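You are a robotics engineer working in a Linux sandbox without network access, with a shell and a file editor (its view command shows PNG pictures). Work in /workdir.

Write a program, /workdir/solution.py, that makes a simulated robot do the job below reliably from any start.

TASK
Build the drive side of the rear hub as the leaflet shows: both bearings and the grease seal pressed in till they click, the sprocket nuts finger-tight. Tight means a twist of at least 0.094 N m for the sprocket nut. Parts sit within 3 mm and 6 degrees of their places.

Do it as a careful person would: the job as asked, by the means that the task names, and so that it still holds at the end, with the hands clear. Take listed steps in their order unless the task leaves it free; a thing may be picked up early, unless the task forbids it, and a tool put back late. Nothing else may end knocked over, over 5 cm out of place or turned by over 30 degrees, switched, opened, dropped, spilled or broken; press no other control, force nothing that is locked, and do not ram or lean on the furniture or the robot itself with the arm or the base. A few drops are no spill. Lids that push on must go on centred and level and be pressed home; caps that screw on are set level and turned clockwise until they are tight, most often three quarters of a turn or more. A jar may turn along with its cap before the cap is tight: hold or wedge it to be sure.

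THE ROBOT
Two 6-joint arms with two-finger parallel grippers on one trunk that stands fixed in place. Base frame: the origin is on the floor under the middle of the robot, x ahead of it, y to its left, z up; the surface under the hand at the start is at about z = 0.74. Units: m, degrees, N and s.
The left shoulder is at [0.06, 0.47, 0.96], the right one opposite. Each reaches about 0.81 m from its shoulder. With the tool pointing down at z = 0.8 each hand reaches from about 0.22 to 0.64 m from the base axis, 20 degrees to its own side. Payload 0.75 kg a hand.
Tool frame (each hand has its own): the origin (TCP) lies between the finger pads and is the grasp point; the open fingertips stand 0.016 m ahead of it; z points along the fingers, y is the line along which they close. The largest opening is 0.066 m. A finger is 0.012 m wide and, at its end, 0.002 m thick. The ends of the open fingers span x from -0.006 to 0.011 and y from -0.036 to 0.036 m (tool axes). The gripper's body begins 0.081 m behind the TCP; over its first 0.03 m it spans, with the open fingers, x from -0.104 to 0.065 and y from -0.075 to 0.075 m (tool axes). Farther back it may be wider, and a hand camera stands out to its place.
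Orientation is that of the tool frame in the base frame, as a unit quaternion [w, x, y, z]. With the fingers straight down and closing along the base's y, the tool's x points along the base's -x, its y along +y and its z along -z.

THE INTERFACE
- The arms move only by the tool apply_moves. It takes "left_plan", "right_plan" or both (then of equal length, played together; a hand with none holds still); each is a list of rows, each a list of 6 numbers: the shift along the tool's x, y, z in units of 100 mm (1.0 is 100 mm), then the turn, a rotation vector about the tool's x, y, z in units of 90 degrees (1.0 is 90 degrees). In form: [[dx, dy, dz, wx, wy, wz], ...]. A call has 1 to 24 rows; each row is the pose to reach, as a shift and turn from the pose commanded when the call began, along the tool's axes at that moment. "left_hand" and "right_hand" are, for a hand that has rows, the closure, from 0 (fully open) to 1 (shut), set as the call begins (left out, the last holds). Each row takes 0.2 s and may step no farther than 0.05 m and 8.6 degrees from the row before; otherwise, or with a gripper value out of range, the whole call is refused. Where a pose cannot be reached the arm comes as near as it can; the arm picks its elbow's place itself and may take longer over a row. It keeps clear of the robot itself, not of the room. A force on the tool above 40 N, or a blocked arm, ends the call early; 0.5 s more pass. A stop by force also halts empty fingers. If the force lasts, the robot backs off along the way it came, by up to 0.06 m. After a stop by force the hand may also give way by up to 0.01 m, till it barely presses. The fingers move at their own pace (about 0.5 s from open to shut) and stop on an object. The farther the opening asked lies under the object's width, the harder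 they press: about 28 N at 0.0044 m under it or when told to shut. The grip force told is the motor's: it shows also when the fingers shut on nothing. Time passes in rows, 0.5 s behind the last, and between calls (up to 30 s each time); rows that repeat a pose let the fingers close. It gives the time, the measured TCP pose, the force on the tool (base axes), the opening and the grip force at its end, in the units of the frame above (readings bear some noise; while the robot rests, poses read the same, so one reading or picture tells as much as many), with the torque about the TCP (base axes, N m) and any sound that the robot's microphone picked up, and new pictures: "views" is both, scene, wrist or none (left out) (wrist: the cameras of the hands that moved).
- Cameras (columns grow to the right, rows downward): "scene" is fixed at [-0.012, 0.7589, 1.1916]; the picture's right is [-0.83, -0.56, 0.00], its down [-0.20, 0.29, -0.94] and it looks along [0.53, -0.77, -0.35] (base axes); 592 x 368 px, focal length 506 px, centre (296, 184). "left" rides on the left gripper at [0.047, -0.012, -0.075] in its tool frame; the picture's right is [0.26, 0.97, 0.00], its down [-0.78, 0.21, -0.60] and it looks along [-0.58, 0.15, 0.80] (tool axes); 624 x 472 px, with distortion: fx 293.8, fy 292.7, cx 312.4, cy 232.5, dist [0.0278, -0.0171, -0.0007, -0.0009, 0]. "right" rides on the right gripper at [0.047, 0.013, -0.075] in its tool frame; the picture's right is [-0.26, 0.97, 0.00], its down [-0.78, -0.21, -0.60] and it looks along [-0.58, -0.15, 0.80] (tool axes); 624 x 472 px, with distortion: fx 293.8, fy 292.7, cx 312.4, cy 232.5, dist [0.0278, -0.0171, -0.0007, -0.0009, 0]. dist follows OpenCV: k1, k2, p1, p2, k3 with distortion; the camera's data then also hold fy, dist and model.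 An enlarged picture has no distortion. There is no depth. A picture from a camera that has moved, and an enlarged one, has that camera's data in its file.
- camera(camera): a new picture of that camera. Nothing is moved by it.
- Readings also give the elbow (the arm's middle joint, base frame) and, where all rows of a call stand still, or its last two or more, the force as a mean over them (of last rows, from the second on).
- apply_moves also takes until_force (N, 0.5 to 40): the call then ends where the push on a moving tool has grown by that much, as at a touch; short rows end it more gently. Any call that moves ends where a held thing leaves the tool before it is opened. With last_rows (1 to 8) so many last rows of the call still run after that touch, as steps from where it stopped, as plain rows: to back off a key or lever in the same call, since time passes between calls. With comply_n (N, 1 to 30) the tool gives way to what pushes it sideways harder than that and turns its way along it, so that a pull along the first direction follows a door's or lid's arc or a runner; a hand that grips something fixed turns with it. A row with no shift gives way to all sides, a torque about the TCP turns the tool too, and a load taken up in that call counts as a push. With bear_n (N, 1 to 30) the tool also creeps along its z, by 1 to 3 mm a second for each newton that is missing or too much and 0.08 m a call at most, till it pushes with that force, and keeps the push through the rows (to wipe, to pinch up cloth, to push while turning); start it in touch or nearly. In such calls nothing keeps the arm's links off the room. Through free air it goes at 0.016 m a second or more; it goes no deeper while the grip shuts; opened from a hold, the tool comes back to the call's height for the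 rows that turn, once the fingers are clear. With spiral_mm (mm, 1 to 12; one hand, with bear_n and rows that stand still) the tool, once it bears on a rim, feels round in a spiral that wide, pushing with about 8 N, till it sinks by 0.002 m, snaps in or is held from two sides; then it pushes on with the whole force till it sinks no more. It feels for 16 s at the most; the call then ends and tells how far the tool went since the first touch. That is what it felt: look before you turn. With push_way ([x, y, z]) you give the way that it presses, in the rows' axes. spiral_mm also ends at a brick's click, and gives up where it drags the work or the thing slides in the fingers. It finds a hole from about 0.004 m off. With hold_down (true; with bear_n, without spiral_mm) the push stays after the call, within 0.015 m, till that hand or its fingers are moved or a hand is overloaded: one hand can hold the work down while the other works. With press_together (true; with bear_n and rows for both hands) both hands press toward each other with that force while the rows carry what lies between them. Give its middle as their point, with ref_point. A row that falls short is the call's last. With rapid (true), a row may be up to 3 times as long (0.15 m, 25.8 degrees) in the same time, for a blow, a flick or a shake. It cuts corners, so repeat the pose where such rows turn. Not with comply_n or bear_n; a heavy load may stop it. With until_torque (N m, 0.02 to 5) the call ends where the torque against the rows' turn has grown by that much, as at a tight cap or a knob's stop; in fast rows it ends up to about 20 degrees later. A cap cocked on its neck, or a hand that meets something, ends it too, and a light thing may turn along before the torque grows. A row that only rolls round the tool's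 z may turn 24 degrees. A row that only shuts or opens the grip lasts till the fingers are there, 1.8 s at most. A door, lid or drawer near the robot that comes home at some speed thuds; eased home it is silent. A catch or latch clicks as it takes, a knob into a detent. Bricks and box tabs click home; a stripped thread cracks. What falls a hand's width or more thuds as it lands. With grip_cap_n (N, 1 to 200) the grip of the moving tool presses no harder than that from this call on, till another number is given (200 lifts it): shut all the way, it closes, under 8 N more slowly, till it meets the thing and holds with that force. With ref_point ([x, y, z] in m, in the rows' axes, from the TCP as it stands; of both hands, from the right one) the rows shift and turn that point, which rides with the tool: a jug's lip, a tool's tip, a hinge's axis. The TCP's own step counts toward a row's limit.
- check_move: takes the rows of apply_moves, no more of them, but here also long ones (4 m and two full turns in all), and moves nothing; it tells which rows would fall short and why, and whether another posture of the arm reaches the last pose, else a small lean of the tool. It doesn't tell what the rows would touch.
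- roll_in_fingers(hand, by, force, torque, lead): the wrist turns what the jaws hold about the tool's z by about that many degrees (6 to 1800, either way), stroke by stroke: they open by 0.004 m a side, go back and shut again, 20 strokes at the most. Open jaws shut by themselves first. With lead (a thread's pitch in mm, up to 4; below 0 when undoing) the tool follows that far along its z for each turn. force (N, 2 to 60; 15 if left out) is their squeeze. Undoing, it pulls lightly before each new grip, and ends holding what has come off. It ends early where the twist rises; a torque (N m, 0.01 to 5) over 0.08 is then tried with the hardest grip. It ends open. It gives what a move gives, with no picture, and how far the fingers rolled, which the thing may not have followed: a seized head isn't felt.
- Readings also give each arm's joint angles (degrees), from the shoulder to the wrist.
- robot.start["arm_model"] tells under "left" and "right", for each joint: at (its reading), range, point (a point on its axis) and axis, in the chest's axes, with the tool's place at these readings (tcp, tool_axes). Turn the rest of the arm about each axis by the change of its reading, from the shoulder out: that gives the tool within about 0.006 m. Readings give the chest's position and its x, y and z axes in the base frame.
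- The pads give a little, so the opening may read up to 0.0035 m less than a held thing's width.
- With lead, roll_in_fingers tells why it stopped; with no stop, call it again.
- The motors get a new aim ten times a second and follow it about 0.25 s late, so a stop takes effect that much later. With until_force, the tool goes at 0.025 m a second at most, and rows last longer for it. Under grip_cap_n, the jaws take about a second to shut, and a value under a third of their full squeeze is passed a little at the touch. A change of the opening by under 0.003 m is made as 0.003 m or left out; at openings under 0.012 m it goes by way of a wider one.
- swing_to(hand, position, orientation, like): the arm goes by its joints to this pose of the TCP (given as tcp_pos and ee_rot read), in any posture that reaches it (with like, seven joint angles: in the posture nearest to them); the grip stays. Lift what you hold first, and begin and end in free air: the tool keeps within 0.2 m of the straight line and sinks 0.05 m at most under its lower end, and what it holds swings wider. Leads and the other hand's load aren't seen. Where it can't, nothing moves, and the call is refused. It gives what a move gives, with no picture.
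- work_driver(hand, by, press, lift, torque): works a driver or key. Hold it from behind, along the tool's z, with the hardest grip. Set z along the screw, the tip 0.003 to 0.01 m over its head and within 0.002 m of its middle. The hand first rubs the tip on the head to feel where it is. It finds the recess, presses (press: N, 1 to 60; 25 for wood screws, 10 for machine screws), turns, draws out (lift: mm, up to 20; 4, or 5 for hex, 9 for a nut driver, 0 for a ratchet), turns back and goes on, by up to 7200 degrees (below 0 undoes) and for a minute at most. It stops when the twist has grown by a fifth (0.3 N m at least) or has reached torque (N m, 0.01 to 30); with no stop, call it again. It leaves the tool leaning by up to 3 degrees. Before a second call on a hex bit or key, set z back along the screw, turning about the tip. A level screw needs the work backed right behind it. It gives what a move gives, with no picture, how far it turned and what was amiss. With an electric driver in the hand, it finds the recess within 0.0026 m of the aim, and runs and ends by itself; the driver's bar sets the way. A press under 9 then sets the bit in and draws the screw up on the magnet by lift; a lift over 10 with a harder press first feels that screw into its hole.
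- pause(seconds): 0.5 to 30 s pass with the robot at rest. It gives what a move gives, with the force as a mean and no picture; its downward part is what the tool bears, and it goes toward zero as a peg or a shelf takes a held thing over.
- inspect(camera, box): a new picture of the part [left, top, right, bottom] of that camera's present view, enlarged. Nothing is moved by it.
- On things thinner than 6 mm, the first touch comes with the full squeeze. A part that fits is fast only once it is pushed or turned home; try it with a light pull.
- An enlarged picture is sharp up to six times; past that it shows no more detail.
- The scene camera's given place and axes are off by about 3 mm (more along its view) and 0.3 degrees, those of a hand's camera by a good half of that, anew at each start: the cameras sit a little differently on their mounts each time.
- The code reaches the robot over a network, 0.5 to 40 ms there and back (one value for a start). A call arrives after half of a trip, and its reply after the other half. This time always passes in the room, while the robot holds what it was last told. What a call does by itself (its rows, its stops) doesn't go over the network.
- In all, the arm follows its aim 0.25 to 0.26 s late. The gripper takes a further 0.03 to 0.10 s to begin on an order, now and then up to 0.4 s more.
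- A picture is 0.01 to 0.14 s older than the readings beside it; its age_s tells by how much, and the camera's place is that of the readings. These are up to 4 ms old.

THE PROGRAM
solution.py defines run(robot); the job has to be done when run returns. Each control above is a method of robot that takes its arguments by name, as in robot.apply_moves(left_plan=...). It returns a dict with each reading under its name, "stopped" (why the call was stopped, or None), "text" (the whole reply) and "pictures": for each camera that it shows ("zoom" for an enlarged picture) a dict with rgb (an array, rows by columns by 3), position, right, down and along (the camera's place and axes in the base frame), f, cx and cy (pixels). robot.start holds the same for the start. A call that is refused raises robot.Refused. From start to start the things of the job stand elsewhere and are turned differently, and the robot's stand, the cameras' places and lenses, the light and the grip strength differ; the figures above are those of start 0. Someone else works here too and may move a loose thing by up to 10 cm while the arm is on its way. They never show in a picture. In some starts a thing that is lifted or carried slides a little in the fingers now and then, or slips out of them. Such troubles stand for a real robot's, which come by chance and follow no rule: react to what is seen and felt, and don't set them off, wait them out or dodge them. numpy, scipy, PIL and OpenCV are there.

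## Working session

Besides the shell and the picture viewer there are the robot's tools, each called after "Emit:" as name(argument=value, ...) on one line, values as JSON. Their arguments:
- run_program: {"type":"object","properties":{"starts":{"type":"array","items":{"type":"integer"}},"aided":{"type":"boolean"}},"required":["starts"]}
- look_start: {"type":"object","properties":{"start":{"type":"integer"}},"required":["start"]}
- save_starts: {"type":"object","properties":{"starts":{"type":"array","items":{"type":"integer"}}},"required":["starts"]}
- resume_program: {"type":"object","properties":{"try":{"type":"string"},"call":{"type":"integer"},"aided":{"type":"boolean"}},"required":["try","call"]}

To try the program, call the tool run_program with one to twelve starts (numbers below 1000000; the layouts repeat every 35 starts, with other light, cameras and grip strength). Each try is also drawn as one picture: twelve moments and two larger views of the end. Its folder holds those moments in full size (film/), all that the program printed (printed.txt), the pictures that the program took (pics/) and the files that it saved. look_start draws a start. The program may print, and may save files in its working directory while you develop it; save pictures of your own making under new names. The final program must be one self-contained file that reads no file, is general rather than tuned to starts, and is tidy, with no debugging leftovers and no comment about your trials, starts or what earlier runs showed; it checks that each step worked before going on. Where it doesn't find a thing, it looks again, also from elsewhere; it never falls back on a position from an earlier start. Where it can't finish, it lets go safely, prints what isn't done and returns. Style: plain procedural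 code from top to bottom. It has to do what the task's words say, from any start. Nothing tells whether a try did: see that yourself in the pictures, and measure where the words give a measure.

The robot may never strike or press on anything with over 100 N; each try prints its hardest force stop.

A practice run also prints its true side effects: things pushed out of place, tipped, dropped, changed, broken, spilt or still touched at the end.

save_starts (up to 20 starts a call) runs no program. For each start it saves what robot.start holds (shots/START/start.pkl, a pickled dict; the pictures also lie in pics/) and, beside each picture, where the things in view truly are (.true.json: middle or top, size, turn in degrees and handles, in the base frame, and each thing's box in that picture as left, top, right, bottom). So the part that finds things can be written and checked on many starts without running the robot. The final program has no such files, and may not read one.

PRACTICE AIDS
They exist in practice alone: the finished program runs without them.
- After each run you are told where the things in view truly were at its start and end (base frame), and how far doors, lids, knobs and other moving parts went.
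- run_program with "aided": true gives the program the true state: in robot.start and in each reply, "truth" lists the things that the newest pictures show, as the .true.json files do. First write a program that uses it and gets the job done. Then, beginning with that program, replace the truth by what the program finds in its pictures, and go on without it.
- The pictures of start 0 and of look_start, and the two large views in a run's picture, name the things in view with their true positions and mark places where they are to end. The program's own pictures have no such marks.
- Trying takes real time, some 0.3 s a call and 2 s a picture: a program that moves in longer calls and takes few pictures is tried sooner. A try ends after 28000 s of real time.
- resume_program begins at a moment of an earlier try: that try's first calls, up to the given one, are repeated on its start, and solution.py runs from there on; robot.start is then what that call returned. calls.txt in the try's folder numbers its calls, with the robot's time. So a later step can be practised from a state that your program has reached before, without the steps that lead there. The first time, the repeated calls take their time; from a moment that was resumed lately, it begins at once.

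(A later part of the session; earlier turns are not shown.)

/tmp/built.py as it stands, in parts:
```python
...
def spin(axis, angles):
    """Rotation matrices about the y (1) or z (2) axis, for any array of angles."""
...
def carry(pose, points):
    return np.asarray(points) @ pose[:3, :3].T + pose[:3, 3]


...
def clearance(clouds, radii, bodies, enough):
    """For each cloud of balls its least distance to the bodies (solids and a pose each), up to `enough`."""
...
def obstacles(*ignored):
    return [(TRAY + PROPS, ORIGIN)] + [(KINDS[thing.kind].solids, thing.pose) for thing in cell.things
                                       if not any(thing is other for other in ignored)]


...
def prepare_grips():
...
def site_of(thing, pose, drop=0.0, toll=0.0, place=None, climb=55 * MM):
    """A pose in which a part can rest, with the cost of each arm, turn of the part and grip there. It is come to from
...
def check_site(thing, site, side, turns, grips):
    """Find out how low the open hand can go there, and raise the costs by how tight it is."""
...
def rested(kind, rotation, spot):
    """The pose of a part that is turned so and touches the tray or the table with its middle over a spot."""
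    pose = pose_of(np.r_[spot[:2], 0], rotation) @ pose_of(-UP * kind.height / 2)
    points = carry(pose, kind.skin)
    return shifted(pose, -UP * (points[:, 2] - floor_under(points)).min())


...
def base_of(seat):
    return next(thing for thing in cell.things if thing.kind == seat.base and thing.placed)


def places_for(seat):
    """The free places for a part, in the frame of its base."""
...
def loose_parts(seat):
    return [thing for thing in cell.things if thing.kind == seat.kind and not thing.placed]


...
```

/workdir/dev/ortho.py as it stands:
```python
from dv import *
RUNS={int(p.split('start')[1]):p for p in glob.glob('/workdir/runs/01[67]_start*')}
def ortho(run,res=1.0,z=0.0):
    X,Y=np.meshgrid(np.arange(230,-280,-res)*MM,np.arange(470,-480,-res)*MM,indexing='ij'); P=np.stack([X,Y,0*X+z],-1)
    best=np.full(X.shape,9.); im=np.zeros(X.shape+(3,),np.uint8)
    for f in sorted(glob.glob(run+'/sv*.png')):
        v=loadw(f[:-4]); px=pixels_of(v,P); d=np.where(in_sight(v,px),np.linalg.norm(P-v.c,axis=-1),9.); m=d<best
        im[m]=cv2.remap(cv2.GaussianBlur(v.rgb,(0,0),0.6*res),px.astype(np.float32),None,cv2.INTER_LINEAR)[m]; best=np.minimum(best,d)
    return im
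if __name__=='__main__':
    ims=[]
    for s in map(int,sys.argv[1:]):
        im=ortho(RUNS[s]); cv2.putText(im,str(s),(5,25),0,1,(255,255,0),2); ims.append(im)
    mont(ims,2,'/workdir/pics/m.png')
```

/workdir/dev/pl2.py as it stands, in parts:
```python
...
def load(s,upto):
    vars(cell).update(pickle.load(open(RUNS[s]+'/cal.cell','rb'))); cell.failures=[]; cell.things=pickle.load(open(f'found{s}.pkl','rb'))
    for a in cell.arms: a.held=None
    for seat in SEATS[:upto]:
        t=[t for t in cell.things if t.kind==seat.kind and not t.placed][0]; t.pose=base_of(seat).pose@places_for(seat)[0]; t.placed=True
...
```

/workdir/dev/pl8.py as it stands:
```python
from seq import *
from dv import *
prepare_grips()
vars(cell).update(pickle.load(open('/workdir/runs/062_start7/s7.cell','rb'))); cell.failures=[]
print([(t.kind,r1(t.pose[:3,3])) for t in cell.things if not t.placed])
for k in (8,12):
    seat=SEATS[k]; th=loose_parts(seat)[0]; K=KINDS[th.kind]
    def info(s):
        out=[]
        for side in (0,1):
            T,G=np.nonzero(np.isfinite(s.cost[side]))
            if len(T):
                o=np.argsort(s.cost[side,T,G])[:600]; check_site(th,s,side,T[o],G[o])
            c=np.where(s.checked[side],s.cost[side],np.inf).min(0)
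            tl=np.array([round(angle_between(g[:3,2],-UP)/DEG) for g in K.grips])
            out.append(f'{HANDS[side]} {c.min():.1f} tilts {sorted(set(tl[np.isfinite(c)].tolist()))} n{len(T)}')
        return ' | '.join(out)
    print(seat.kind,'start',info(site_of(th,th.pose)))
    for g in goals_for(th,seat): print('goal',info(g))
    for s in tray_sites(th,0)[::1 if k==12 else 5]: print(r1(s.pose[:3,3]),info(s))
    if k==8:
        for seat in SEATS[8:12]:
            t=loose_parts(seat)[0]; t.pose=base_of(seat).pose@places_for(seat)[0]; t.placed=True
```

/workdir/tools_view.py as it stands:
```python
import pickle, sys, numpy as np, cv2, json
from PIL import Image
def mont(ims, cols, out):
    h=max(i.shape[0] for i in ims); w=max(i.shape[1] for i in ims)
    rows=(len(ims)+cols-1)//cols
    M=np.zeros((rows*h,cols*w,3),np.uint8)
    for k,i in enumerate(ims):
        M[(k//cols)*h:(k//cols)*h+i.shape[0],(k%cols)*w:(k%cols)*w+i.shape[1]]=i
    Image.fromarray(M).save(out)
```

```bash
cd /workdir/dev && export OMP_NUM_THREADS=1 && python3 - <<'EOF'
s=open('pl8.py').read()
s=s.replace("o=np.argsort(s.cost[side,T,G])[:600]; check_site(th,s,side,T[o],G[o])","""O=np.argsort(s.cost[side,T,G])[:600]
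                for o in np.array_split(O,len(O)//40+1): check_site(th,s,side,T[o],G[o])""")
open('pl8.py','w').write(s)
EOF
timeout 560 python3 pl8.py | cut -c1-250
```

```text
[('carrier', [44.3, -185.2, 0.2]), ('sprocket', [-108.1, -269.5, 9.8]), ('seal', [37.1, -323.9, 0.2]), ('carrier bearing', [-80.6, -154.0, 0.0]), ('nut', [-48.1, 268.2, 0.0]), ('nut', [-184.1, 225.6, 0.0]), ('driver', [-139.6, 300.4, 0.0]), ('nut', [
carrier start left inf tilts [] n0 | right 13.9 tilts [33, 36, 39, 42, 45, 48, 51, 54, 57] n81
goal left 0.2 tilts [9, 12, 15, 18, 21, 24, 27, 30, 33, 36, 39, 42, 45, 48, 51, 54, 57, 60] n501 | right inf tilts [] n0
[34.2, -175.9, 0.0] left inf tilts [] n16 | right 12.7 tilts [33, 36, 39, 42, 45, 48, 51, 54, 57] n87
[74.2, -205.9, 0.0] left inf tilts [] n0 | right 19.3 tilts [39, 42, 45, 48, 51, 54, 57, 60] n47
[34.2, -235.9, 0.0] left inf tilts [] n0 | right 2.8 tilts [24, 27, 30, 33, 36, 39, 42, 45, 48, 51, 54, 57, 60] n188
[-25.8, 174.1, 0.0] left 0.2 tilts [0, 3, 6, 9, 12, 15, 18, 21, 24, 27, 30, 33, 36, 39, 42] n1095 | right inf tilts [] n0
[24.2, 184.1, 0.0] left 0.2 tilts [0, 3, 6, 9, 12, 15, 18, 21, 24, 27, 30, 33, 36, 39, 42, 45, 48, 51] n916 | right inf tilts [] n0
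[-95.8, 204.1, 0.0] left 0.2 tilts [0, 3, 6, 9, 12, 15, 18, 21, 24, 27, 30, 33, 36, 39] n1237 | right inf tilts [] n0
[74.2, 174.1, 0.0] left 0.2 tilts [6, 9, 12, 15, 18, 21, 24, 27, 30, 33, 36, 39, 42, 45, 48, 51, 54, 57, 60] n505 | right inf tilts [] n0
sprocket start left 71.3 tilts [33, 36, 39, 42, 45, 48, 51, 54, 57, 60] n264 | right 0.2 tilts [0, 3, 6, 9, 12, 15, 18, 21, 24, 27, 30, 33, 36, 39] n3268
goal left 2.5 tilts [0, 3, 6, 9, 12, 15, 18, 21, 24, 27, 30, 33, 36, 39, 42, 45] n2110 | right inf tilts [] n0
goal left 2.5 tilts [0, 3, 6, 9, 12, 15, 18, 21, 24, 27, 30, 33, 36, 39, 42, 45] n2111 | right inf tilts [] n0
[13.2, -186.9, 0.0] left inf tilts [] n43 | right inf tilts [] n273
[13.2, -186.9, 0.0] left inf tilts [] n46 | right inf tilts [] n266
[13.2, -186.9, 0.0] left inf tilts [] n44 | right inf tilts [] n258
[13.2, -186.9, 0.0] left inf tilts [] n43 | right inf tilts [] n258
[13.2, -186.9, 0.0] left inf tilts [] n46 | right inf tilts [] n261
[13.2, -186.9, 0.0] left inf tilts [] n46 | right inf tilts [] n268
[13.2, -186.9, 0.0] left inf tilts [] n46 | right inf tilts [] n271
[13.2, -186.9, 0.0] left inf tilts [] n46 | right inf tilts [] n276
[13.2, -186.9, 0.0] left inf tilts [] n43 | right inf tilts [] n274
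[63.2, -186.9, 0.0] left inf tilts [] n0 | right inf tilts [] n72
[63.2, -186.9, 0.0] left inf tilts [] n0 | right inf tilts [] n72
[63.2, -186.9, 0.0] left inf tilts [] n0 | right inf tilts [] n76
[63.2, -186.9, 0.0] left inf tilts [] n0 | right inf tilts [] n76
[63.2, -186.9, 0.0] left inf tilts [] n0 | right inf tilts [] n77
[63.2, -186.9, 0.0] left inf tilts [] n0 | right inf tilts [] n80
[63.2, -186.9, 0.0] left inf tilts [] n0 | right inf tilts [] n76
[63.2, -186.9, 0.0] left inf tilts [] n0 | right inf tilts [] n72
[63.2, -186.9, 0.0] left inf tilts [] n0 | right inf tilts [] n71
[43.2, -236.9, 0.0] left inf tilts [] n0 | right inf tilts [] n306
[43.2, -236.9, 0.0] left inf tilts [] n0 | right inf tilts [] n301
[43.2, -236.9, 0.0] left inf tilts [] n0 | right inf tilts [] n304
[43.2, -236.9, 0.0] left inf tilts [] n0 | right inf tilts [] n304
[43.2, -236.9, 0.0] left inf tilts [] n0 | right inf tilts [] n302
[43.2, -236.9, 0.0] left inf tilts [] n0 | right inf tilts [] n308
[43.2, -236.9, 0.0] left inf tilts [] n0 | right inf tilts [] n301
[43.2, -236.9, 0.0] left inf tilts [] n0 | right inf tilts [] n297
[43.2, -236.9, 0.0] left inf tilts [] n0 | right inf tilts [] n302
[93.2, -226.9, 0.0] left inf tilts [] n0 | right inf tilts [] n67
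[93.2, -226.9, 0.0] left inf tilts [] n0 | right inf tilts [] n65
[93.2, -226.9, 0.0] left inf tilts [] n0 | right inf tilts [] n65
[93.2, -226.9, 0.0] left inf tilts [] n0 | right inf tilts [] n67
[93.2, -226.9, 0.0] left inf tilts [] n0 | right inf tilts [] n66
[93.2, -226.9, 0.0] left inf tilts [] n0 | right inf tilts [] n66
[93.2, -226.9, 0.0] left inf tilts [] n0 | right inf tilts [] n67
[93.2, -226.9, 0.0] left inf tilts [] n0 | right inf tilts [] n64
[93.2, -226.9, 0.0] left inf tilts [] n0 | right inf tilts [] n70
[-176.8, 83.1, 0.0] left 0.2 tilts [0, 3, 6, 9, 12, 15, 18, 21, 24] n2594 | right inf tilts [] n0
[-176.8, 83.1, 0.0] left 0.2 tilts [0, 3, 6, 9, 12, 15, 18, 21, 24] n2579 | right inf tilts [] n0
[-176.8, 83.1, 0.0] left 0.2 tilts [0, 3, 6, 9, 12, 15, 18, 21, 24] n2580 | right inf tilts [] n0
[-176.8, 83.1, 0.0] left 0.2 tilts [0, 3, 6, 9, 12, 15, 18, 21, 24] n2577 | right inf tilts [] n0
[-176.8, 83.1, 0.0] left 0.2 tilts [0, 3, 6, 9, 12, 15, 18, 21, 24] n2579 | right inf tilts [] n0
[-176.8, 83.1, 0.0] left 0.2 tilts [0, 3, 6, 9, 12, 15, 18, 21, 24] n2576 | right inf tilts [] n0
[-176.8, 83.1, 0.0] left 0.2 tilts [0, 3, 6, 9, 12, 15, 18, 21, 24] n2571 | right inf tilts [] n0
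[-176.8, 83.1, 0.0] left 0.2 tilts [0, 3, 6, 9, 12, 15, 18, 21, 24] n2578 | right inf tilts [] n0
[-176.8, 83.1, 0.0] left 0.2 tilts [0, 3, 6, 9, 12, 15, 18, 21, 24] n2584 | right inf tilts [] n0
[73.2, -276.9, 0.0] left inf tilts [] n0 | right inf tilts [] n274
[73.2, -276.9, 0.0] left inf tilts [] n0 | right inf tilts [] n276
[73.2, -276.9, 0.0] left inf tilts [] n0 | right inf tilts [] n273
[73.2, -276.9, 0.0] left inf tilts [] n0 | right inf tilts [] n272
[73.2, -276.9, 0.0] left inf tilts [] n0 | right inf tilts [] n277
[73.2, -276.9, 0.0] left inf tilts [] n0 | right inf tilts [] n280
[73.2, -276.9, 0.0] left inf tilts [] n0 | right inf tilts [] n284
[73.2, -276.9, 0.0] left inf tilts [] n0 | right inf tilts [] n283
[73.2, -276.9, 0.0] left inf tilts [] n0 | right inf tilts [] n279
[23.2, -286.9, 0.0] left inf tilts [] n0 | right inf tilts [] n706
[23.2, -286.9, 0.0] left inf tilts [] n0 | right inf tilts [] n710
[23.2, -286.9, 0.0] left inf tilts [] n0 | right inf tilts [] n714
[23.2, -286.9, 0.0] left inf tilts [] n0 | right inf tilts [] n718
[23.2, -286.9, 0.0] left inf tilts [] n0 | right inf tilts [] n715
[23.2, -286.9, 0.0] left inf tilts [] n0 | right inf tilts [] n718
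[23.2, -286.9, 0.0] left inf tilts [] n0 | right inf tilts [] n712
[23.2, -286.9, 0.0] left inf tilts [] n0 | right inf tilts [] n712
[23.2, -286.9, 0.0] left inf tilts [] n0 | right inf tilts [] n713
[-176.8, 133.1, 0.0] left 0.2 tilts [0, 3, 6, 9, 12, 15, 18, 21, 24] n2561 | right inf tilts [] n0
[-176.8, 133.1, 0.0] left 0.2 tilts [0, 3, 6, 9, 12, 15, 18, 21, 24] n2570 | right inf tilts [] n0
[-176.8, 133.1, 0.0] left 0.2 tilts [0, 3, 6, 9, 12, 15, 18, 21, 24] n2573 | right inf tilts [] n0
[-176.8, 133.1, 0.0] left 0.2 tilts [0, 3, 6, 9, 12, 15, 18, 21, 24] n2562 | right inf tilts [] n0
[-176.8, 133.1, 0.0] left 0.2 tilts [0, 3, 6, 9, 12, 15, 18, 21, 24] n2554 | right inf tilts [] n0
[-176.8, 133.1, 0.0] left 0.2 tilts [0, 3, 6, 9, 12, 15, 18, 21, 24] n2557 | right inf tilts [] n0
[-176.8, 133.1, 0.0] left 0.2 tilts [0, 3, 6, 9, 12, 15, 18, 21, 24] n2558 | right inf tilts [] n0
[-176.8, 133.1, 0.0] left 0.2 tilts [0, 3, 6, 9, 12, 15, 18, 21, 24] n2557 | right inf tilts [] n0
[-176.8, 133.1, 0.0] left 0.2 tilts [0, 3, 6, 9, 12, 15, 18, 21, 24] n2552 | right inf tilts [] n0
[-96.8, 173.1, 0.0] left inf tilts [] n2004 | right inf tilts [] n0
[-96.8, 173.1, 0.0] left inf tilts [] n2004 | right inf tilts [] n0
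[-96.8, 173.1, 0.0] left inf tilts [] n2013 | right inf tilts [] n0
[-96.8, 173.1, 0.0] left inf tilts [] n2022 | right inf tilts [] n0
[-96.8, 173.1, 0.0] left inf tilts [] n2018 | right inf tilts [] n0
[-96.8, 173.1, 0.0] left inf tilts [] n2012 | right inf tilts [] n0
[-96.8, 173.1, 0.0] left inf tilts [] n2016 | right inf tilts [] n0
[-96.8, 173.1, 0.0] left inf tilts [] n2011 | right inf tilts [] n0
[-96.8, 173.1, 0.0] left inf tilts [] n2008 | right inf tilts [] n0
[-46.8, 173.1, 0.0] left inf tilts [] n1848 | right inf tilts [] n0
[-46.8, 173.1, 0.0] left inf tilts [] n1851 | right inf tilts [] n0
[-46.8, 173.1, 0.0] left inf tilts [] n1855 | right inf tilts [] n0
[-46.8, 173.1, 0.0] left inf tilts [] n1856 | right inf tilts [] n0
[-46.8, 173.1, 0.0] left inf tilts [] n1856 | right inf tilts [] n0
[-46.8, 173.1, 0.0] left inf tilts [] n1858 | right inf tilts [] n0
[-46.8, 173.1, 0.0] left inf tilts [] n1851 | right inf tilts [] n0
[-46.8, 173.1, 0.0] left inf tilts [] n1848 | right inf tilts [] n0
[-46.8, 173.1, 0.0] left inf tilts [] n1846 | right inf tilts [] n0
```

```bash
cd /workdir && export OMP_NUM_THREADS=1 && cat src/45_parts.py && grep -n "def obstacles" -A12 src/*.py | cut -d- -f3- ; grep -n "def floor_under" -A22 src/*.py | cut -d- -f3-; ls runs/062_start7 | head -30; cat dev/m.py
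```

```text
# ---------------------------------------------------------------- the hub, its tray and the parts

HUB = [lathe([(0, 50), (6, 50), (6, 127.5), (4.5, 129), (0, 129)]),
       lathe([(10.3, 19.5), (75, 19.5), (75, 22.5), (62.5, 22.5), (62.5, 53), (75, 53), (75, 56), (65, 56), (65, 83.3),
              (64.3, 84), (60.1, 84), (58.9, 82.8), (58.9, 61), (29, 61), (29, 79), (28, 80), (23, 80), (23, 85.4),
              (22.3, 86.1), (19.7, 86.1), (18.7, 85.1), (18.7, 74), (11.3, 74), (10.3, 73)]),
       prism(rectangle(-95, 95, -85, 85), 0, 9.7, spacing=4.1)]
HUB += [prism(rectangle(27, 61, -3.05, 3.05, (45 + 90 * k) * DEG), 61, 81, spacing=2.3, bevel=1.5) for k in range(4)]
SLAB = [prism(rectangle(-189.8, 119.8, -389.9, 389.9), -9, 0, spacing=3.1)]
TRAY = [prism(rectangle(-189.8, 119.8, y, y + 11.5), 0, 19.3, spacing=3.1) for y in (378.4, -389.9)]
TRAY += [lathe([(0, 0), (25.5, 0), (25.5, 14.2), (22.5, 14.2), (22.5, 16), (0, 16)], 70, 300)]
PROPS = [lathe([(31, 0), (48, 0), (48, 9.8), (31, 9.8)], -107, -270)]
TABLE = -9 * MM
TABLE_EDGE = -232 * MM
STUDS = [50 * heading(k * 90 * DEG)[:2] for k in range(4)]
RUBBER_HALF = np.array([(-13.55, 3.6), (14, 3.6), (11.9, 15.9), (7.4, 27.1), (0, 37.9), (-13.55, 24.8)])
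TEETH = [(radius * heading((k + share) * 2 * math.pi / 34))[:2] for k in range(34)
         for share, radius in ((-0.08, 72.2), (0.08, 72.2), (0.3, 65.5), (0.5, 64.5), (0.7, 65.5))]


def bearing_solids(inner, outer, shield):
    return [lathe([(inner + 0.7, 0), (shield[0], 0), (shield[1], 0), (outer - 0.8, 0), (outer, 0.8), (outer, 11.2),
                   (outer - 0.8, 12), (shield[1], 12), (shield[0], 12), (inner + 0.7, 12), (inner, 11.3), (inner, 0.7)])]


def kind_of(solids, mass, spots=((0, 0),), top=None, folds=0, flips=False):
    """`spots` are places on a part's top for a fingertip to push on, and `folds` is the number of turns about its
    axis that leave it the same, 0 for a round one."""
    points = np.vstack([solid.points for solid in solids])
    skin = points[np.unique(np.round(points / (2.5 * MM)), axis=0, return_index=True)[1]]
    height, radius = points[:, 2].max(), np.hypot(*points.T[:2]).max()
    return SimpleNamespace(solids=solids, mass=mass, folds=folds, flips=flips, skin=skin, height=height, radius=radius,
                           reach=math.hypot(radius, height / 2),
                           spots=np.c_[np.array(spots) * MM, np.full(len(spots), top * MM if top else height)])


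KINDS = {
    "hub": kind_of(HUB, 1.0, folds=1),
    "tube": kind_of([lathe(ring_profile(6.2, 9.75, 0, 46.5, 1, 0.8))], 0.06, polygon(8.3, 12), flips=True),
    "hub bearing": kind_of(bearing_solids(6.15, 18.5, (9, 15.65)), 0.06, polygon(14, 12), flips=True),
    "rubber": kind_of([prism(RUBBER_HALF, 1.1, 20, 1.4, 1.15),
                       prism(RUBBER_HALF[::-1] * [1, -1], 1.1, 20, 1.4, 1.15),
                       prism(rectangle(-12.2, 12.6, -3.6, 3.6), 0, 4.6)], 0.03,
                      [(x, side * y) for x, y in ((-8, 11), (7, 10), (-8, 22), (2, 25)) for side in (-1, 1)], folds=1),
    "O-ring": kind_of([cord_ring(25, 1.5)], 0.002, polygon(25.5, 16), flips=True),
    "sleeve": kind_of([lathe([(6.65, 0), (11.2, 0), (11.5, 0.3), (11.5, 2.5), (8.3, 2.5), (8.3, 13.7), (7.5, 14.5),
                              (6.65, 14.5), (6.25, 14.1), (6.25, 0.4)])], 0.015, polygon(7.6, 12)),
    "carrier": kind_of([lathe([(16, 17.3), (62.5, 17.3), (62.5, 20.6), (61.5, 21.6), (26.9, 21.6), (26.9, 38.2),
                               (26.4, 38.7), (20.2, 38.7), (20.2, 19.7), (16, 19.7)])]
                       + [lathe([(0, 21.6), (3.8, 21.6), (3.8, 39.2), (3, 40), (0, 40)], *stud) for stud in STUDS]
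                       + [prism(rectangle(32, 57, -3, 3, k * 90 * DEG), 0, 17.3, spacing=4) for k in range(4)], 0.25,
                       polygon(50, 8, 22.5 * DEG), 21.6, folds=4),
    "carrier bearing": kind_of(bearing_solids(8.55, 20, (11.2, 17.35)), 0.065, polygon(14.5, 12), flips=True),
    "seal": kind_of([lathe(ring_profile(12.4, 20, 0, 7.7, 1.2, 0.4))], 0.008, polygon(16.5, 12), flips=True),
    "collar": kind_of([lathe(ring_profile(6.2, 12, 0, 20, 1, 1))], 0.05, polygon(9.3, 12), flips=True),
    "sprocket": kind_of([prism(TEETH, 0, 5.9, spacing=3.7, holes=[polygon(27.7, 40)] + [
        polygon(4.4, 12, middle=stud) for stud in STUDS] + [
        polygon(11.3, 24, middle=49 * heading((45 + k * 90) * DEG)[:2]) for k in range(4)])], 0.45,
                        polygon(58, 8, 20 * DEG), folds=2),
    "nut": kind_of([lathe([(4.3, 0), (8.15, 0), (8.15, 1.2), (4.3, 1.2)]),
                    prism(polygon(7.5, 6), 1.2, 10, 0.9, holes=[polygon(4.3, 20)])], 0.008, folds=6),
    "driver": kind_of([lathe([(0, 0), (18, 0), (18, 51), (21, 51), (21, 60), (19, 62), (0, 62)])], 0.08),
}
# A nut's thin flange doesn't keep it from lying level on one of its flats.
KINDS["nut"].skin = KINDS["nut"].skin[np.hypot(*KINDS["nut"].skin.T[:2]) < 7.6 * MM]


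def middle_of(kind, pose):
    return carry(pose, UP * KINDS[kind].height / 2)


def obstacles(*ignored):
    return [(TRAY + PROPS, ORIGIN)] + [(KINDS[thing.kind].solids, thing.pose) for thing in cell.things
                                       if not any(thing is other for other in ignored)]


def floor_under(points, margin=0.0):
    """The height of the tray or the table under each point."""
    corners = SLAB[0].corners
    inside = (points[..., :2] > corners.min(0) - margin) & (points[..., :2] < corners.max(0) + margin)
    return np.where(inside.all(-1), 0.0, TABLE)
src/45_parts.py:74:def obstacles(*ignored):
    return [(TRAY + PROPS, ORIGIN)] + [(KINDS[thing.kind].solids, thing.pose) for thing in cell.things
                                       if not any(thing is other for other in ignored)]


def floor_under(points, margin=0.0):
    """The height of the tray or the table under each point."""
    corners = SLAB[0].corners
    inside = (points[..., :2] > corners.min(0) - margin) & (points[..., :2] < corners.max(0) + margin)
    return np.where(inside.all(-1), 0.0, TABLE)
src/45_parts.py:79:def floor_under(points, margin=0.0):
    """The height of the tray or the table under each point."""
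    corners = SLAB[0].corners
    inside = (points[..., :2] > corners.min(0) - margin) & (points[..., :2] < corners.max(0) + margin)
    return np.where(inside.all(-1), 0.0, TABLE)
calls.txt
f001.png
f002.png
f003.png
f004.png
f005.png
f006.png
f007.png
f008.png
f009.png
f010.png
f011.png
f012.png
f013.png
f014.png
f015.png
f016.png
f017.png
f018.png
f019.png
f020.png
f021.png
f022.png
f023.png
f024.png
f025.png
f026.png
f027.png
f028.png
f029.png
import sys; sys.path.insert(0,'/workdir/dev')
from dv import *
run,w,cols=sys.argv[1],int(sys.argv[2]),int(sys.argv[3])
fs=[f for p in sys.argv[4:] for f in sorted(glob.glob(f'/workdir/runs/{run}/{p}.png'))]
ims=[]
for f in fs:
    i=np.array(Image.open(f).convert('RGB')); i=cv2.resize((255*(i/255.)**0.8).astype(np.uint8),(w,w*i.shape[0]//i.shape[1]),interpolation=cv2.INTER_AREA)
    cv2.putText(i,os.path.basename(f)[:-4],(3,12),0,0.4,(255,255,0),1); ims.append(i)
mont(ims,cols,'/workdir/pics/m.png'); print(len(ims))
```

```bash
cd /workdir && cat src/72_finding.py
```

```text
# ---------------------------------------------------------------- finding the loose parts

# Per paint: weights on the logarithms of red, green and blue that make it stand out, by how much it has to, and
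# the parts that it may belong to.
PAINTS = {"red": ((1, -1, 0), 0.17, ("hub bearing", "seal")),
          "yellow": ((0.5, 0.5, -1), 0.3, ("nut", "sleeve", "driver")),
          "blue": ((-1, 0, 1), 0.16, ("carrier bearing", "collar")),
          "green": ((-1, 1, 0), 0.12, ("O-ring",)),
          "dark": ((-1 / 3,) * 3, 0.22, ("rubber", "tube", "collar")),
          "bright": ((1 / 3,) * 3, 0.2, ("collar",))}
# The angles about their y axis by which parts may have fallen over.
FALLS = {"tube": (90,), "collar": (90,), "sleeve": (106, 180), "nut": (90, 180), "rubber": (-90, -180)}
# The large parts show as circles: radius, height, and whether the edges there run along the circle or across it.
CIRCLES = {"sprocket": ((27.7, 14, 1), (68.5, 14, -1)), "carrier": ((62.5, 21, 1), (26.9, 38.4, 1), (20.2, 38.7, 1))}
PATCHES = [np.array([x, y, 0]) for k, y in enumerate((-0.36, -0.175, 0, 0.175, 0.35))
           for x in (-0.175, -0.025, 0.125)[::1 - 2 * (k % 2)]]


def tints_of(view, pixels):
    return np.log(sample(view.rgb, pixels).astype(np.float32) + 8)


def blobs_in(view, centre, reach, keenness):
    """Small patches of colour within reach of a point on the tray, as (paint, place), strongest first."""
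    steps = np.arange(-reach - 50 * MM, reach + 50 * MM, MM)
    ground = centre + np.stack(np.meshgrid(steps, steps, [0], indexing="ij"), -1)[:, :, 0]
    pixels = pixels_of(view, ground)
    tints, seen = cv2.GaussianBlur(tints_of(view, pixels), (0, 0), 0.8), in_sight(view, pixels)
    wanted = seen & (np.abs(ground - centre).max(-1) < reach) & (ground[..., 0] > TABLE_EDGE - 10 * MM)
    wanted &= (ground[..., 0] < 185 * MM) | (keenness > 1)
    blobs = []
    for paint, (weights, least, _) in PAINTS.items():
        tint = tints @ np.float32(weights)
        plain = np.max([cv2.morphologyEx(tint, cv2.MORPH_OPEN, np.ones(size)) for size in ((47, 47), (1, 95), (95, 1))], 0)
        strength = cv2.GaussianBlur((tint - plain) * seen, (0, 0), 3.5) * keenness / least
        peaks = wanted & (strength > 1) & (strength == cv2.dilate(strength, np.ones((21, 21))))
        blobs += [(value, paint, place) for value, place in zip(strength[peaks], ground[peaks])]
    return [blob[1:] for blob in sorted(blobs, key=lambda blob: -blob[0])]


def circles_in(view, name, centre, reach):
    """The free place within reach of a point that best shows the circles of a large part, and how well."""
    steps, radial = np.arange(-reach, reach, 3 * MM), spin(2, np.arange(0, 360, 11.25) * DEG)[:, :, 0]
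    places, scores = centre + np.stack(np.meshgrid(steps, steps, [0]), -1).reshape(-1, 3), 0.0
    for radius, height, sign in CIRCLES[name]:
        points = places[:, None] + (radius * radial + height * UP) * MM
        pixels, normals = drawn(view, points, np.cross(UP, radial), ORIGIN)
        scores += sign * agreement(view, pixels, normals, 2).mean(1) / len(CIRCLES[name])
    order = np.argsort(-scores)[:300]
    best = order[covered(obstacles()[1:], places[order] + UP * 30 * MM, view.pose[:3, 3]).argmin()]
    return places[best], scores[best]


def covered(bodies, points, eye):
    """Which points an eye cannot see for these bodies."""
    return np.any([hidden_by(solids, carry(inverse(pose), points), carry(inverse(pose), eye))
                   for solids, pose in bodies], 0)


def has_its_paint(view, name, pose):
    """Whether a part that lay so would stand out from its surroundings in its own colour."""
    kind, middle, eye = KINDS[name], middle_of(name, pose), view.pose[:3, 3]
    paints = [paint for paint, (_, _, names) in PAINTS.items() if name in names]
    if not paints:
        return True
    steps = np.linspace(-1, 1, 40) * (kind.reach + 4 * MM)
    points = middle + np.stack(np.meshgrid(steps, steps, [0.0]), -1).reshape(-1, 3) @ view.pose[:3, :3].T
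    points = points[in_sight(view, pixels_of(view, points)) & ~covered(obstacles()[1:], points, eye)]
    own = covered([(kind.solids, pose)], 2 * points - eye, eye)
    if own.sum() < 20 or own.all():
        return False
    weights, least, _ = PAINTS[paints[-1]]
    tints = tints_of(view, pixels_of(view, points))
    if paints == ["dark"] and np.ptp(np.median(tints[own], 0)) > 0.4:
        return False
    steel = name in ("hub bearing", "carrier bearing", "collar")
    contrast = np.quantile(tints[own] @ weights, 0.75 if steel else 0.4) - np.median(tints[~own] @ weights)
    return contrast > (-0.1 if name == "collar" else least)


def ground_under(points):
    """The height of the table, the tray or the work under each point; their very edges don't count."""
    ground = floor_under(points, -1.5 * MM)
    for solids, pose in [(TRAY + PROPS, ORIGIN)] + [(KINDS[thing.kind].solids, thing.pose) for thing in cell.things
                                                    if thing.placed]:
        for solid in solids:
            hull = carry(pose, solid.points)[:, :2]
            near = np.flatnonzero(np.all((points[:, :2] > hull.min(0)) & (points[:, :2] < hull.max(0)), 1))
            if len(near):
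                above = carry(inverse(pose), points[near] * [1, 1, 0] + UP)
                ground[near] = np.maximum(ground[near], 1 - first_hit(solid, above, np.tile(-pose[2, :3], (len(near), 1))))
    return ground


def grounded(view, name, pose):
    """Slide a part along the line of sight to where it rests on what is under it."""
    ray = middle_of(name, pose) - view.pose[:3, 3]
    points = carry(pose, KINDS[name].skin)
    points = points[:, None] + np.array([[1, 1, 0], [-1, -1, 0], [1, -1, 0], [-1, 1, 0]]) * MM
    gaps = points[:, 0, 2] - ground_under(points.reshape(-1, 3)).reshape(-1, 4).min(1)
    return shifted(pose, -ray / ray[2] * gaps.min())


def lying(name, fall):
    """The rotation of a part that has fallen over by so many degrees; a nut falls on one of its flats."""
    return spin(1, fall * DEG) @ spin(2, 30 * DEG * (name == "nut"))


def lies_of(name, fine):
    """The rotations in which a part can lie on a flat top, for each side that it can lie on."""
    kind = KINDS[name]
    upright = spin(2, np.arange(0, 360 / kind.folds, fine) * DEG if kind.folds else [0.0])
    anyhow = spin(2, np.arange(0, 180 if kind.flips else 360, fine) * DEG)
    return [upright] + [(upright if abs(fall) == 180 else anyhow) @ lying(name, fall) for fall in FALLS.get(name, ())]


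def leans_at(name, place):
    """The rotations in which a part can lean over a step in the ground at a place."""
    around = spin(2, np.arange(0, 360, 15) * DEG)[:, :, 0]
    heights = ground_under(place + around * (KINDS[name].reach + 4 * MM))
    if name in CIRCLES or np.ptp(heights) < 3 * MM:
        return []
    axis = unit(np.cross(heights @ around, UP))
    return [[turn(axis * lean * DEG) @ upright for upright in lies_of(name, 15)[0] for lean in (15, 27, 40)]]


def recognise(view, name, place, doubt):
    """The best fit of a part that rests at the height of a place, its middle within `doubt` of the sight line to it."""
    kind, screens, eye = KINDS[name], obstacles(), view.pose[:3, 3]
    scale = view.focal[0] / np.linalg.norm(place - eye)

    def best_of(rotations, tilt):
        poses = []
        for rotation in rotations:
            height = -((kind.skin - UP * kind.height / 2) @ rotation[2]).min()
            middle = on_level(view, pixels_of(view, place), place[2] + height)[0]
            poses.append(pose_of(middle, rotation) @ pose_of(-UP * kind.height / 2))

        def firm_for(pose):
            return firmness(np.array([8, 8, 4]) * MM, np.array([tilt, tilt, 12]) * DEG,
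                            pivot=middle_of(name, pose) - pose[:3, 3])
        return best_fit(view, kind.solids, poses, firm_for, screens, doubt * scale, 3, 50 if doubt > 0.5 * kind.reach else 120)

    fine, tilt = (3, 3) if name in CIRCLES else (10, 1)
    found = best_of(lies_of(name, fine)[0], tilt)
    for rotations, tilt in [(lies, 1) for lies in lies_of(name, fine)[1:]] + [(leans, 10) for leans in leans_at(name, place)]:
        if found.share < 0.93:
            other = best_of(rotations, tilt)
            found = other if other.evidence > found.evidence + 0.015 * tilt * abs(found.evidence) else found
    found.kind, found.pose, found.placed = name, grounded(view, name, found.pose), False
    if found.count < 40 or not has_its_paint(view, name, found.pose):
        found.share, found.evidence = 0.0, -1.0
    return found


def overlaps(thing, others):
    """Whether a part would take up the room of one of some others."""
    points = carry(thing.pose, KINDS[thing.kind].skin)
    return any(np.linalg.norm(middle_of(thing.kind, thing.pose) - middle_of(other.kind, other.pose)) < 8 * MM
               or min(distance_to(solid, carry(inverse(other.pose), points)).min()
                      for solid in KINDS[other.kind].solids) < -3 * MM for other in others)


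def missing():
    """The kinds of which not every part is known."""
    return [name for name in KINDS if sum(thing.kind == name for thing in cell.things) < {"rubber": 4, "nut": 4}.get(name, 1)]


def sight_onto(view, place):
    """Where the line of sight to a place meets the table, the tray or a known thing, and whether it is a thing."""
    eye = view.pose[:3, 3]
    way = on_level(view, pixels_of(view, place), floor_under(place))[0] - eye
    hits = [first_hit(solid, carry(inverse(pose), eye[None]), (way @ pose[:3, :3])[None])[0]
            for solids, pose in obstacles() for solid in solids]
    return eye + way * min(1.0, *hits), min(hits[len(TRAY + PROPS):]) < 1


def search_large(arm, centre):
    """Look round a point for the sprocket and the carrier, and from close by at what may be them."""
    view = look(arm)
    for name in sorted(set(CIRCLES) & set(missing())):
        place, score = circles_in(view, name, centre, 0.18)
        if score > 0.18 and look_down_on(arm, place, 0.26):
            close = look(arm, place + UP * 15 * MM, 0.095)
            place = circles_in(close, name, place, 0.02)[0]
            adopt(recognise(close, name, grounded(close, name, pose_of(place))[:3, 3], 4 * MM), 0.6)


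def identify(arm, rough, names=()):
    """Tell from an enlarged picture what lies where a part was roughly found, and how."""
    middle, kind = middle_of(rough.kind, rough.pose), KINDS[rough.kind]
    view = look(arm, middle, kind.reach + 12 * MM)
    under = on_level(view, pixels_of(view, middle), carry(rough.pose, kind.skin)[:, 2].min())[0]
    rivals = [name for name in KINDS if name in names or 0.7 < KINDS[name].reach / kind.reach < 1.4]
    return max((recognise(view, name, under, 0.4 * kind.reach) for name in rivals), key=lambda each: each.evidence)


def search_patch(arm, centre, hopes, keenness):
    """Add to the hopes what looks like a missing small part round a point. A keen search also looks on top of things."""
    view = look(arm, centre, 0.125)
    for paint, place in blobs_in(view, centre, 0.1, keenness):
        names, likely = PAINTS[paint][2], [hope for hope in hopes if hope.share > 0.75]
        place, on_thing = sight_onto(view, place)
        if on_thing and keenness == 1 or likely and covered([(KINDS[hope.kind].solids, hope.pose) for hope in likely],
                                                            place[None], view.pose[:3, 3])[0]:
            continue
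        fits = [recognise(view, name, place, 0.9 * KINDS[name].reach) for name in names if name in missing()]
        rough = max(fits, key=lambda found: found.evidence, default=None)
        if rough and rough.share > 0.45 and not overlaps(rough, cell.things + likely):
            found = identify(arm, rough, names)
            if not adopt(found, 0.88) and found.share > 0.55:
                hopes.append(found)


def adopt(found, least):
    """Take a fit for a missing part if it is good enough and there is room for it. Tells whether it was taken."""
    good = found.share > least and found.kind in missing() and not overlaps(found, cell.things)
    if good:
        cell.things.append(found)
    return good


def arm_for(place):
    return min(cell.arms, key=lambda arm: np.linalg.norm(arm.true.shoulder - place) + 0.08 * arm.parked)


def search(names, places, keenness, slant=0.0):
    """Look round these places in turn until no part of these kinds is missing. What is left in doubt is then looked
    at from close by."""
    hopes = []
    for centre in places:
        wanted, arm = set(missing()) & set(names), arm_for(centre)
        if wanted & set(CIRCLES) and look_down_on(arm, centre, 0.3, slant):
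            search_large(arm, centre)
        if wanted - set(CIRCLES) and look_down_on(arm, centre, 0.3, slant):
            search_patch(arm, centre, hopes, keenness)
    for hope in sorted(hopes, key=lambda each: -each.share):
        if hope.kind in missing() and not overlaps(hope, cell.things):
            middle = middle_of(hope.kind, hope.pose)
            arm = arm_for(middle)
            close = identify(arm, hope) if look_down_on(arm, middle, 0.18, 20 * DEG) else hope
            print('   doubt', hope.kind, round(hope.share, 2), np.round(middle / MM), '->', close.kind, round(close.share, 2), np.round(middle_of(close.kind, close.pose) / MM))  #D
            adopt(close if close.share > hope.share - 0.1 else hope, 0.62 if close.share > 0.5 else 0.8)


def search_again(names, near):
    """Look for missing parts of these kinds from some places outward, and then once more from other sides."""
    patches = sorted(PATCHES, key=lambda patch: np.linalg.norm(patch - near[0]))
    for places in ([place * [1, 1, 0] for place in near], patches[:4], patches[4:]):
        search(names, places, 1.2)
    search(names, [patch + np.array([20, 50, 0]) * MM for patch in patches], 1.7, 25 * DEG)


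def find_again(thing):
    """Forget where a part was, and look for it there and wherever it may have left the hand."""
    near, cell.mishaps = [middle_of(thing.kind, thing.pose)] + cell.mishaps[:2], []
    cell.things = [other for other in cell.things if other is not thing]
    search_again([thing.kind], near)
```

```bash
cd /workdir/dev && export OMP_NUM_THREADS=1 && cat > pl8.py <<'EOF'
from seq import *
from dv import *
prepare_grips()
vars(cell).update(pickle.load(open('/workdir/runs/062_start7/s7.cell','rb'))); cell.failures=[]
cell.things=[t for t in cell.things if t.placed or t.kind in('carrier','sprocket')]
def best(th,s,side):
    for _ in range(6):
        c=s.cost[side]; hope=np.where(s.checked[side],np.inf,c)
        if np.where(s.checked[side],c,np.inf).min()<=hope.min(): break
        b=np.argsort(hope,axis=None)[:min(40,np.isfinite(hope).sum())]; check_site(th,s,side,*np.unravel_index(b,hope.shape))
    return np.where(s.checked[side],s.cost[side],np.inf).min()
for k,xs,ys in ((8,range(-170,71,30),range(-200,-39,20)),(12,(-183,-177,-170),range(-170,-39,20))):
    seat=SEATS[k]; th=loose_parts(seat)[0]; K=KINDS[th.kind]
    print(seat.kind,list(xs))
    for y in ys:
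        row=[]
        for x in xs:
            pose=rested(K,spin(2,45*DEG),np.array([x,y,0])*MM)
            r=clearance(carry(pose,K.skin)[None],np.zeros(len(K.skin)),obstacles(th),10*MM)[0]
            if r<2*MM: row.append('     .     '); continue
            s=site_of(th,pose); row.append(f'{best(th,s,0):5.1f}/{best(th,s,1):5.1f}')
        print(y,' '.join(row),flush=True)
    if k==8: th.pose=base_of(seat).pose@places_for(seat)[0]; th.placed=True
EOF
timeout 560 python3 pl8.py | cut -c1-250
```

```text
carrier [-170, -140, -110, -80, -50, -20, 10, 40, 70]
-200      .           .           .           .           .           .       25.9/  3.1   inf/  8.7   inf/ 17.9
-180      .           .           .           .           .           .       22.6/  5.6   inf/ 13.1   inf/ 24.8
-160      .           .           .           .           .        6.8/  3.7  24.6/  9.0   inf/ 19.6   inf/ 32.3
-140   0.2/  0.2      .           .           .        1.2/  2.5   6.8/  6.5  17.9/ 14.1   inf/ 25.5   inf/  inf
-120   0.2/  0.2   0.2/  0.4      .           .           .           .           .           .           .     
-100   0.2/  0.3   0.2/  0.6      .           .           .           .           .           .           .     
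-80   0.2/  0.6   0.2/  1.5      .           .           .           .           .           .           .     
-60   0.2/  1.5   0.2/  3.0      .           .           .           .           .           .           .     
-40   0.2/  3.1   0.2/  5.5      .           .           .           .           .           .           .     
sprocket [-183, -177, -170]
-170   0.9/  0.2   1.0/  0.2      .     
-150   0.4/  0.4   0.4/  0.5   0.5/  0.6
-130   0.2/  0.9   0.2/  1.0   0.2/  1.3
-110   0.2/  2.1   0.2/  2.6   0.2/  3.2
-90   0.2/  5.7   0.2/  6.7   0.2/  8.1
-70   0.2/ 12.5   0.2/ 14.0   0.2/ 16.0
-50   0.2/ 22.5   0.2/ 24.5   0.2/ 27.1
```

```bash
cd /workdir && grep -n "DONE carrier bearing" -A24 runs/062_start18/log.txt | cut -c1-230; cat src/30_hand_shape.py; cat dev/tp.py | head -60
```

```text
69:DONE carrier bearing sim 857 real 1438 call 573
70-== seal right [-156. -324.    0.] t 0 -> [  0.  -0. 101.] t 0 cost 1.5 1.4 tilt 30 30 w 40.0 rise 6
71-  !! 580 apply_moves stopped in row 3 (right hand): the force on the tool passed its limit at 42 N (the readings are from after the stop); the commanded pose is now the measured one
72-     at ['follow', 'slide', 'pick_up', 'move_part', 'fit_part'] right [0.3225, -0.3803, 0.7745] [5.3, 13.1, 0.0, 154.8, 123.7, 23.0, 20.0] [-4.5, -3.3, 6.5] 0.048
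73-  !! 585 apply_moves stopped in row 1 (right hand): the force on the tool passed its limit at 43 N (the readings are from after the stop); the commanded pose is now the measured one
74-     at ['follow', 'settle', 'settle', 'pick_up', 'move_part'] right [0.323, -0.3811, 0.774] [5.1, 13.4, 0.0, 154.8, 124.3, 23.4, 20.9] [-4.3, -4.1, 5.9] 0.0478
75-   PICK FAILED 47.8 False
76-   refound ['seal [-152.1, -322.7, 3.9] t0 0.90'] sim 888 real 1473 call 594
77-== fetch seal [-152. -323.    0.] None
78-   refound ['seal [-152.3, -322.4, 3.9] t0 0.88'] sim 899 real 1491 call 597
79-== fetch seal [-152. -322.    0.] None
80-   refound ['seal [-152.5, -322.4, 3.9] t0 0.90'] sim 910 real 1510 call 600
81-== fetch seal [-153. -322.    0.] None
82-   refound ['seal [-152.4, -322.5, 3.9] t0 0.89'] sim 921 real 1526 call 603
83-== fetch seal [-152. -322.    0.] None
84-   refound ['seal [-152.7, -322.4, 3.9] t0 0.89'] sim 933 real 1544 call 606
85-== fetch seal [-153. -322.    0.] None
86-   refound ['seal [-152.5, -322.2, 3.9] t0 0.89'] sim 944 real 1560 call 609
87-== fetch seal [-153. -322.    0.] None
88-   refound ['seal [-152.6, -322.5, 3.9] t0 0.90'] sim 956 real 1576 call 612
89-== fetch seal [-153. -323.    0.] None
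90-   refound ['seal [-152.4, -322.5, 3.9] t0 0.89'] sim 967 real 1593 call 615
91-== fetch seal [-152. -322.    0.] None
92-   refound ['seal [-152.2, -322.5, 3.9] t0 0.89'] sim 978 real 1610 call 618
93-== fetch seal [-152. -323.    0.] None


# Cross-sections of a finger in the tool's frame: z, least x, most x, inner y, outer y (from the finger's tip).
FINGER = np.array([(16, -3.5, 8.5, 0, 2), (0, -8, 12, 1, 8.5), (-20, -14.5, 16, 3, 16.5), (-36, -20, 20, 4.5, 23),
                   (-43, -23, 26, 5.2, 25), (-52, -25, 28, 6, 26), (-72, -22, 22, 4, 25)]) * MM


def finger_sections(gap):
    """The corners of those cross-sections, by finger, section and corner."""
    return np.array([[[(x, side * (gap / 2 + y), z) for x in (x0, x1) for y in (y0, y1)]
                      for z, x0, x1, y0, y1 in FINGER] for side in (-1, 1)])


def mask_fingers(view, tool, gap):
    margin = 2 * round(view.focal[0] * 0.008) + 1
    for finger in pixels_of(view, carry(tool, finger_sections(gap))):
        for near, far in zip(finger, finger[1:]):
            hull = cv2.convexHull(np.round(np.clip(np.vstack([near, far]), -9000, 9000)).astype(np.int32))
            cv2.fillConvexPoly(view.blind, hull, 1)
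            cv2.polylines(view.blind, [hull], True, 1, margin)


def hand_balls():
    """Balls (x, y, z, radius) that fill one finger, measured from its tip's inner face, and the hand's body."""
    finger = []
    for z in np.array([16, 13.5, 11, 8, 4, 0, -5, -10, -16, -22, -29, -36, -43, -52, -62, -72]) * MM:
        x0, x1, y0, y1 = (np.interp(-z, -FINGER[:, 0], column) for column in FINGER.T[1:])
        finger += [(x, y, z, max(0.0, -0.04 * z)) for x in np.linspace(x0, x1, 5) for y in (y0, y1)]
    body = [(x, y, z, 13) for x in (-16, 16) for y in np.linspace(-67, 67, 9) for z in (-86, -102)]
    body += [(56, y, -85, 18) for y in (-13, 0, 13)]
    body += [(x, y, z, 14) for x, z in ((-58, -118), (-75, -113), (-92, -108), (-102, -121)) for y in (-14, 0, 14)]
    body += [(0, 0, z, 45) for z in (-135, -170, -205)]
    return np.array(finger), np.array(body) * MM


FINGER_BALLS, BODY_BALLS = hand_balls()


def hand_cloud(gap):
    """The balls of the whole hand, for one opening or an array of them."""
    finger = FINGER_BALLS + np.multiply.outer(gap, [[0, 0.5, 0, 0]])
    return np.concatenate([finger, finger * [1, -1, 1, 1], BODY_BALLS + 0 * finger[..., :1, :]], -2)
from xl import *
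from ortho import RUNS
import dv
def things_from_truth(T,H):
    out=[]
    for t in T:
        k=NAMES[t['name']]; c=np.array(t['centre'])-H; tl=t['tilt']*DEG
        R=spin(1,tl*np.sign(c[0]) if t['tilt']<60 else tl)@spin(2,t['yaw']*DEG if KINDS[k].folds else 0)
        if k=='sprocket': R=np.eye(3)
        if k=='nut': R=R@spin(2,90*DEG)
        p=pose_of(c,R)@pose_of((0,0,-KINDS[k].height/2))
        if t['tilt']==0 and k not in('sprocket','O-ring'): p[2,3]=float(floor_under(p[:3,3]))
        out.append(SimpleNamespace(kind=k,pose=p,tilt=t['tilt'],placed=False))
    out.append(SimpleNamespace(kind='driver',pose=pose_of((-.14,.3,0)),tilt=0,placed=False))
    return out
STEPS=[('tube',27.5,40),('hub bearing',74,13),('rubber',61,14),('rubber',61,14),('rubber',61,14),('rubber',61,14),('O-ring',80,6),('sleeve',86,4),('carrier',68.8,2),('carrier bearing',88.5,20),('seal',100.5,8),('collar',100.5,8),('sprocket',90.4,17),('nut',106,0),('nut',106,0),('nut',106,0)]
def goals_for(kind,z):
    taken=[t.pose[:2,3] for t in cell.things if t.placed and t.kind==kind]
    if kind=='rubber': G=[pose_of(44*MM*heading(k*90*DEG)+UP*z*MM,spin(2,k*90*DEG)) for k in range(4)]
    elif kind=='nut': G=[pose_of(50*MM*heading(k*90*DEG)+UP*z*MM,spin(2,a*DEG)) for k in range(4) for a in (0,15,30,45)]
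    elif kind=='sprocket': G=[pose_of(UP*z*MM,spin(2,a*DEG)) for a in (0,90)]
    else: G=[pose_of(UP*z*MM)]
    return [g for g in G if all(np.linalg.norm(g[:2,3]-p)>.01 for p in taken)]
if __name__=='__main__':
  prepare_grips(); ONLY=os.environ.get('ONLY')
  for s in map(int,sys.argv[1:]):
    vars(cell).update(pickle.load(open(RUNS[s]+'/cal.cell','rb'))); T,H=pickle.load(open(RUNS[s]+'/truth.pkl','rb')); cell.things=things_from_truth(T,H)+[SimpleNamespace(kind='hub',pose=ORIGIN,placed=True)]; print('==',s,H[:2])
    for kind,z,drop in STEPS:
        th=[t for t in cell.things if t.kind==kind and not t.placed][0]; t0=time.time()
        if ONLY and kind not in ONLY.split(','): th.pose=goals_for(kind,z)[0]; th.placed=True; continue
        G=[site_of(th,g,drop*MM) for g in goals_for(kind,z)]; st=site_of(th,th.pose)
        mv,c=cheapest_way(th,st,G,[])
        if mv:
            side,g,a,b=mv[0]; K=KINDS[kind]; ta=a.cost[side,:,g].argmin(); tb=b.cost[side,:,g].argmin(); A=a.pose@K.turns[ta]@K.grips[g]; B=b.pose@K.turns[tb]@K.grips[g]
            print(f'{kind:16s} t{th.tilt:<3} {HANDS[side]:5s} cost {c-5:.1f} tilt {angle_between(A[:3,2],-UP)/DEG:.0f}/{angle_between(B[:3,2],-UP)/DEG:.0f} cam {B[2,0]:+.1f} rise {b.rise[side,tb,g]/MM:.0f} elbow {joints_for(cell.arms[side].true,A)[2]/DEG:.0f}/{joints_for(cell.arms[side].true,B)[2]/DEG:.0f} {time.time()-t0:.1f}s')
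            th.pose=b.pose
        else: print(f'{kind:16s} t{th.tilt:<3} NONE',np.round(th.pose[:3,3]/MM),[np.isfinite(x).sum() for x in st.cost],[sum(np.isfinite(g.cost[k]).sum() for g in G) for k in (0,1)],f'{time.time()-t0:.1f}s'); th.pose=G[0].pose
        th.placed=True
```

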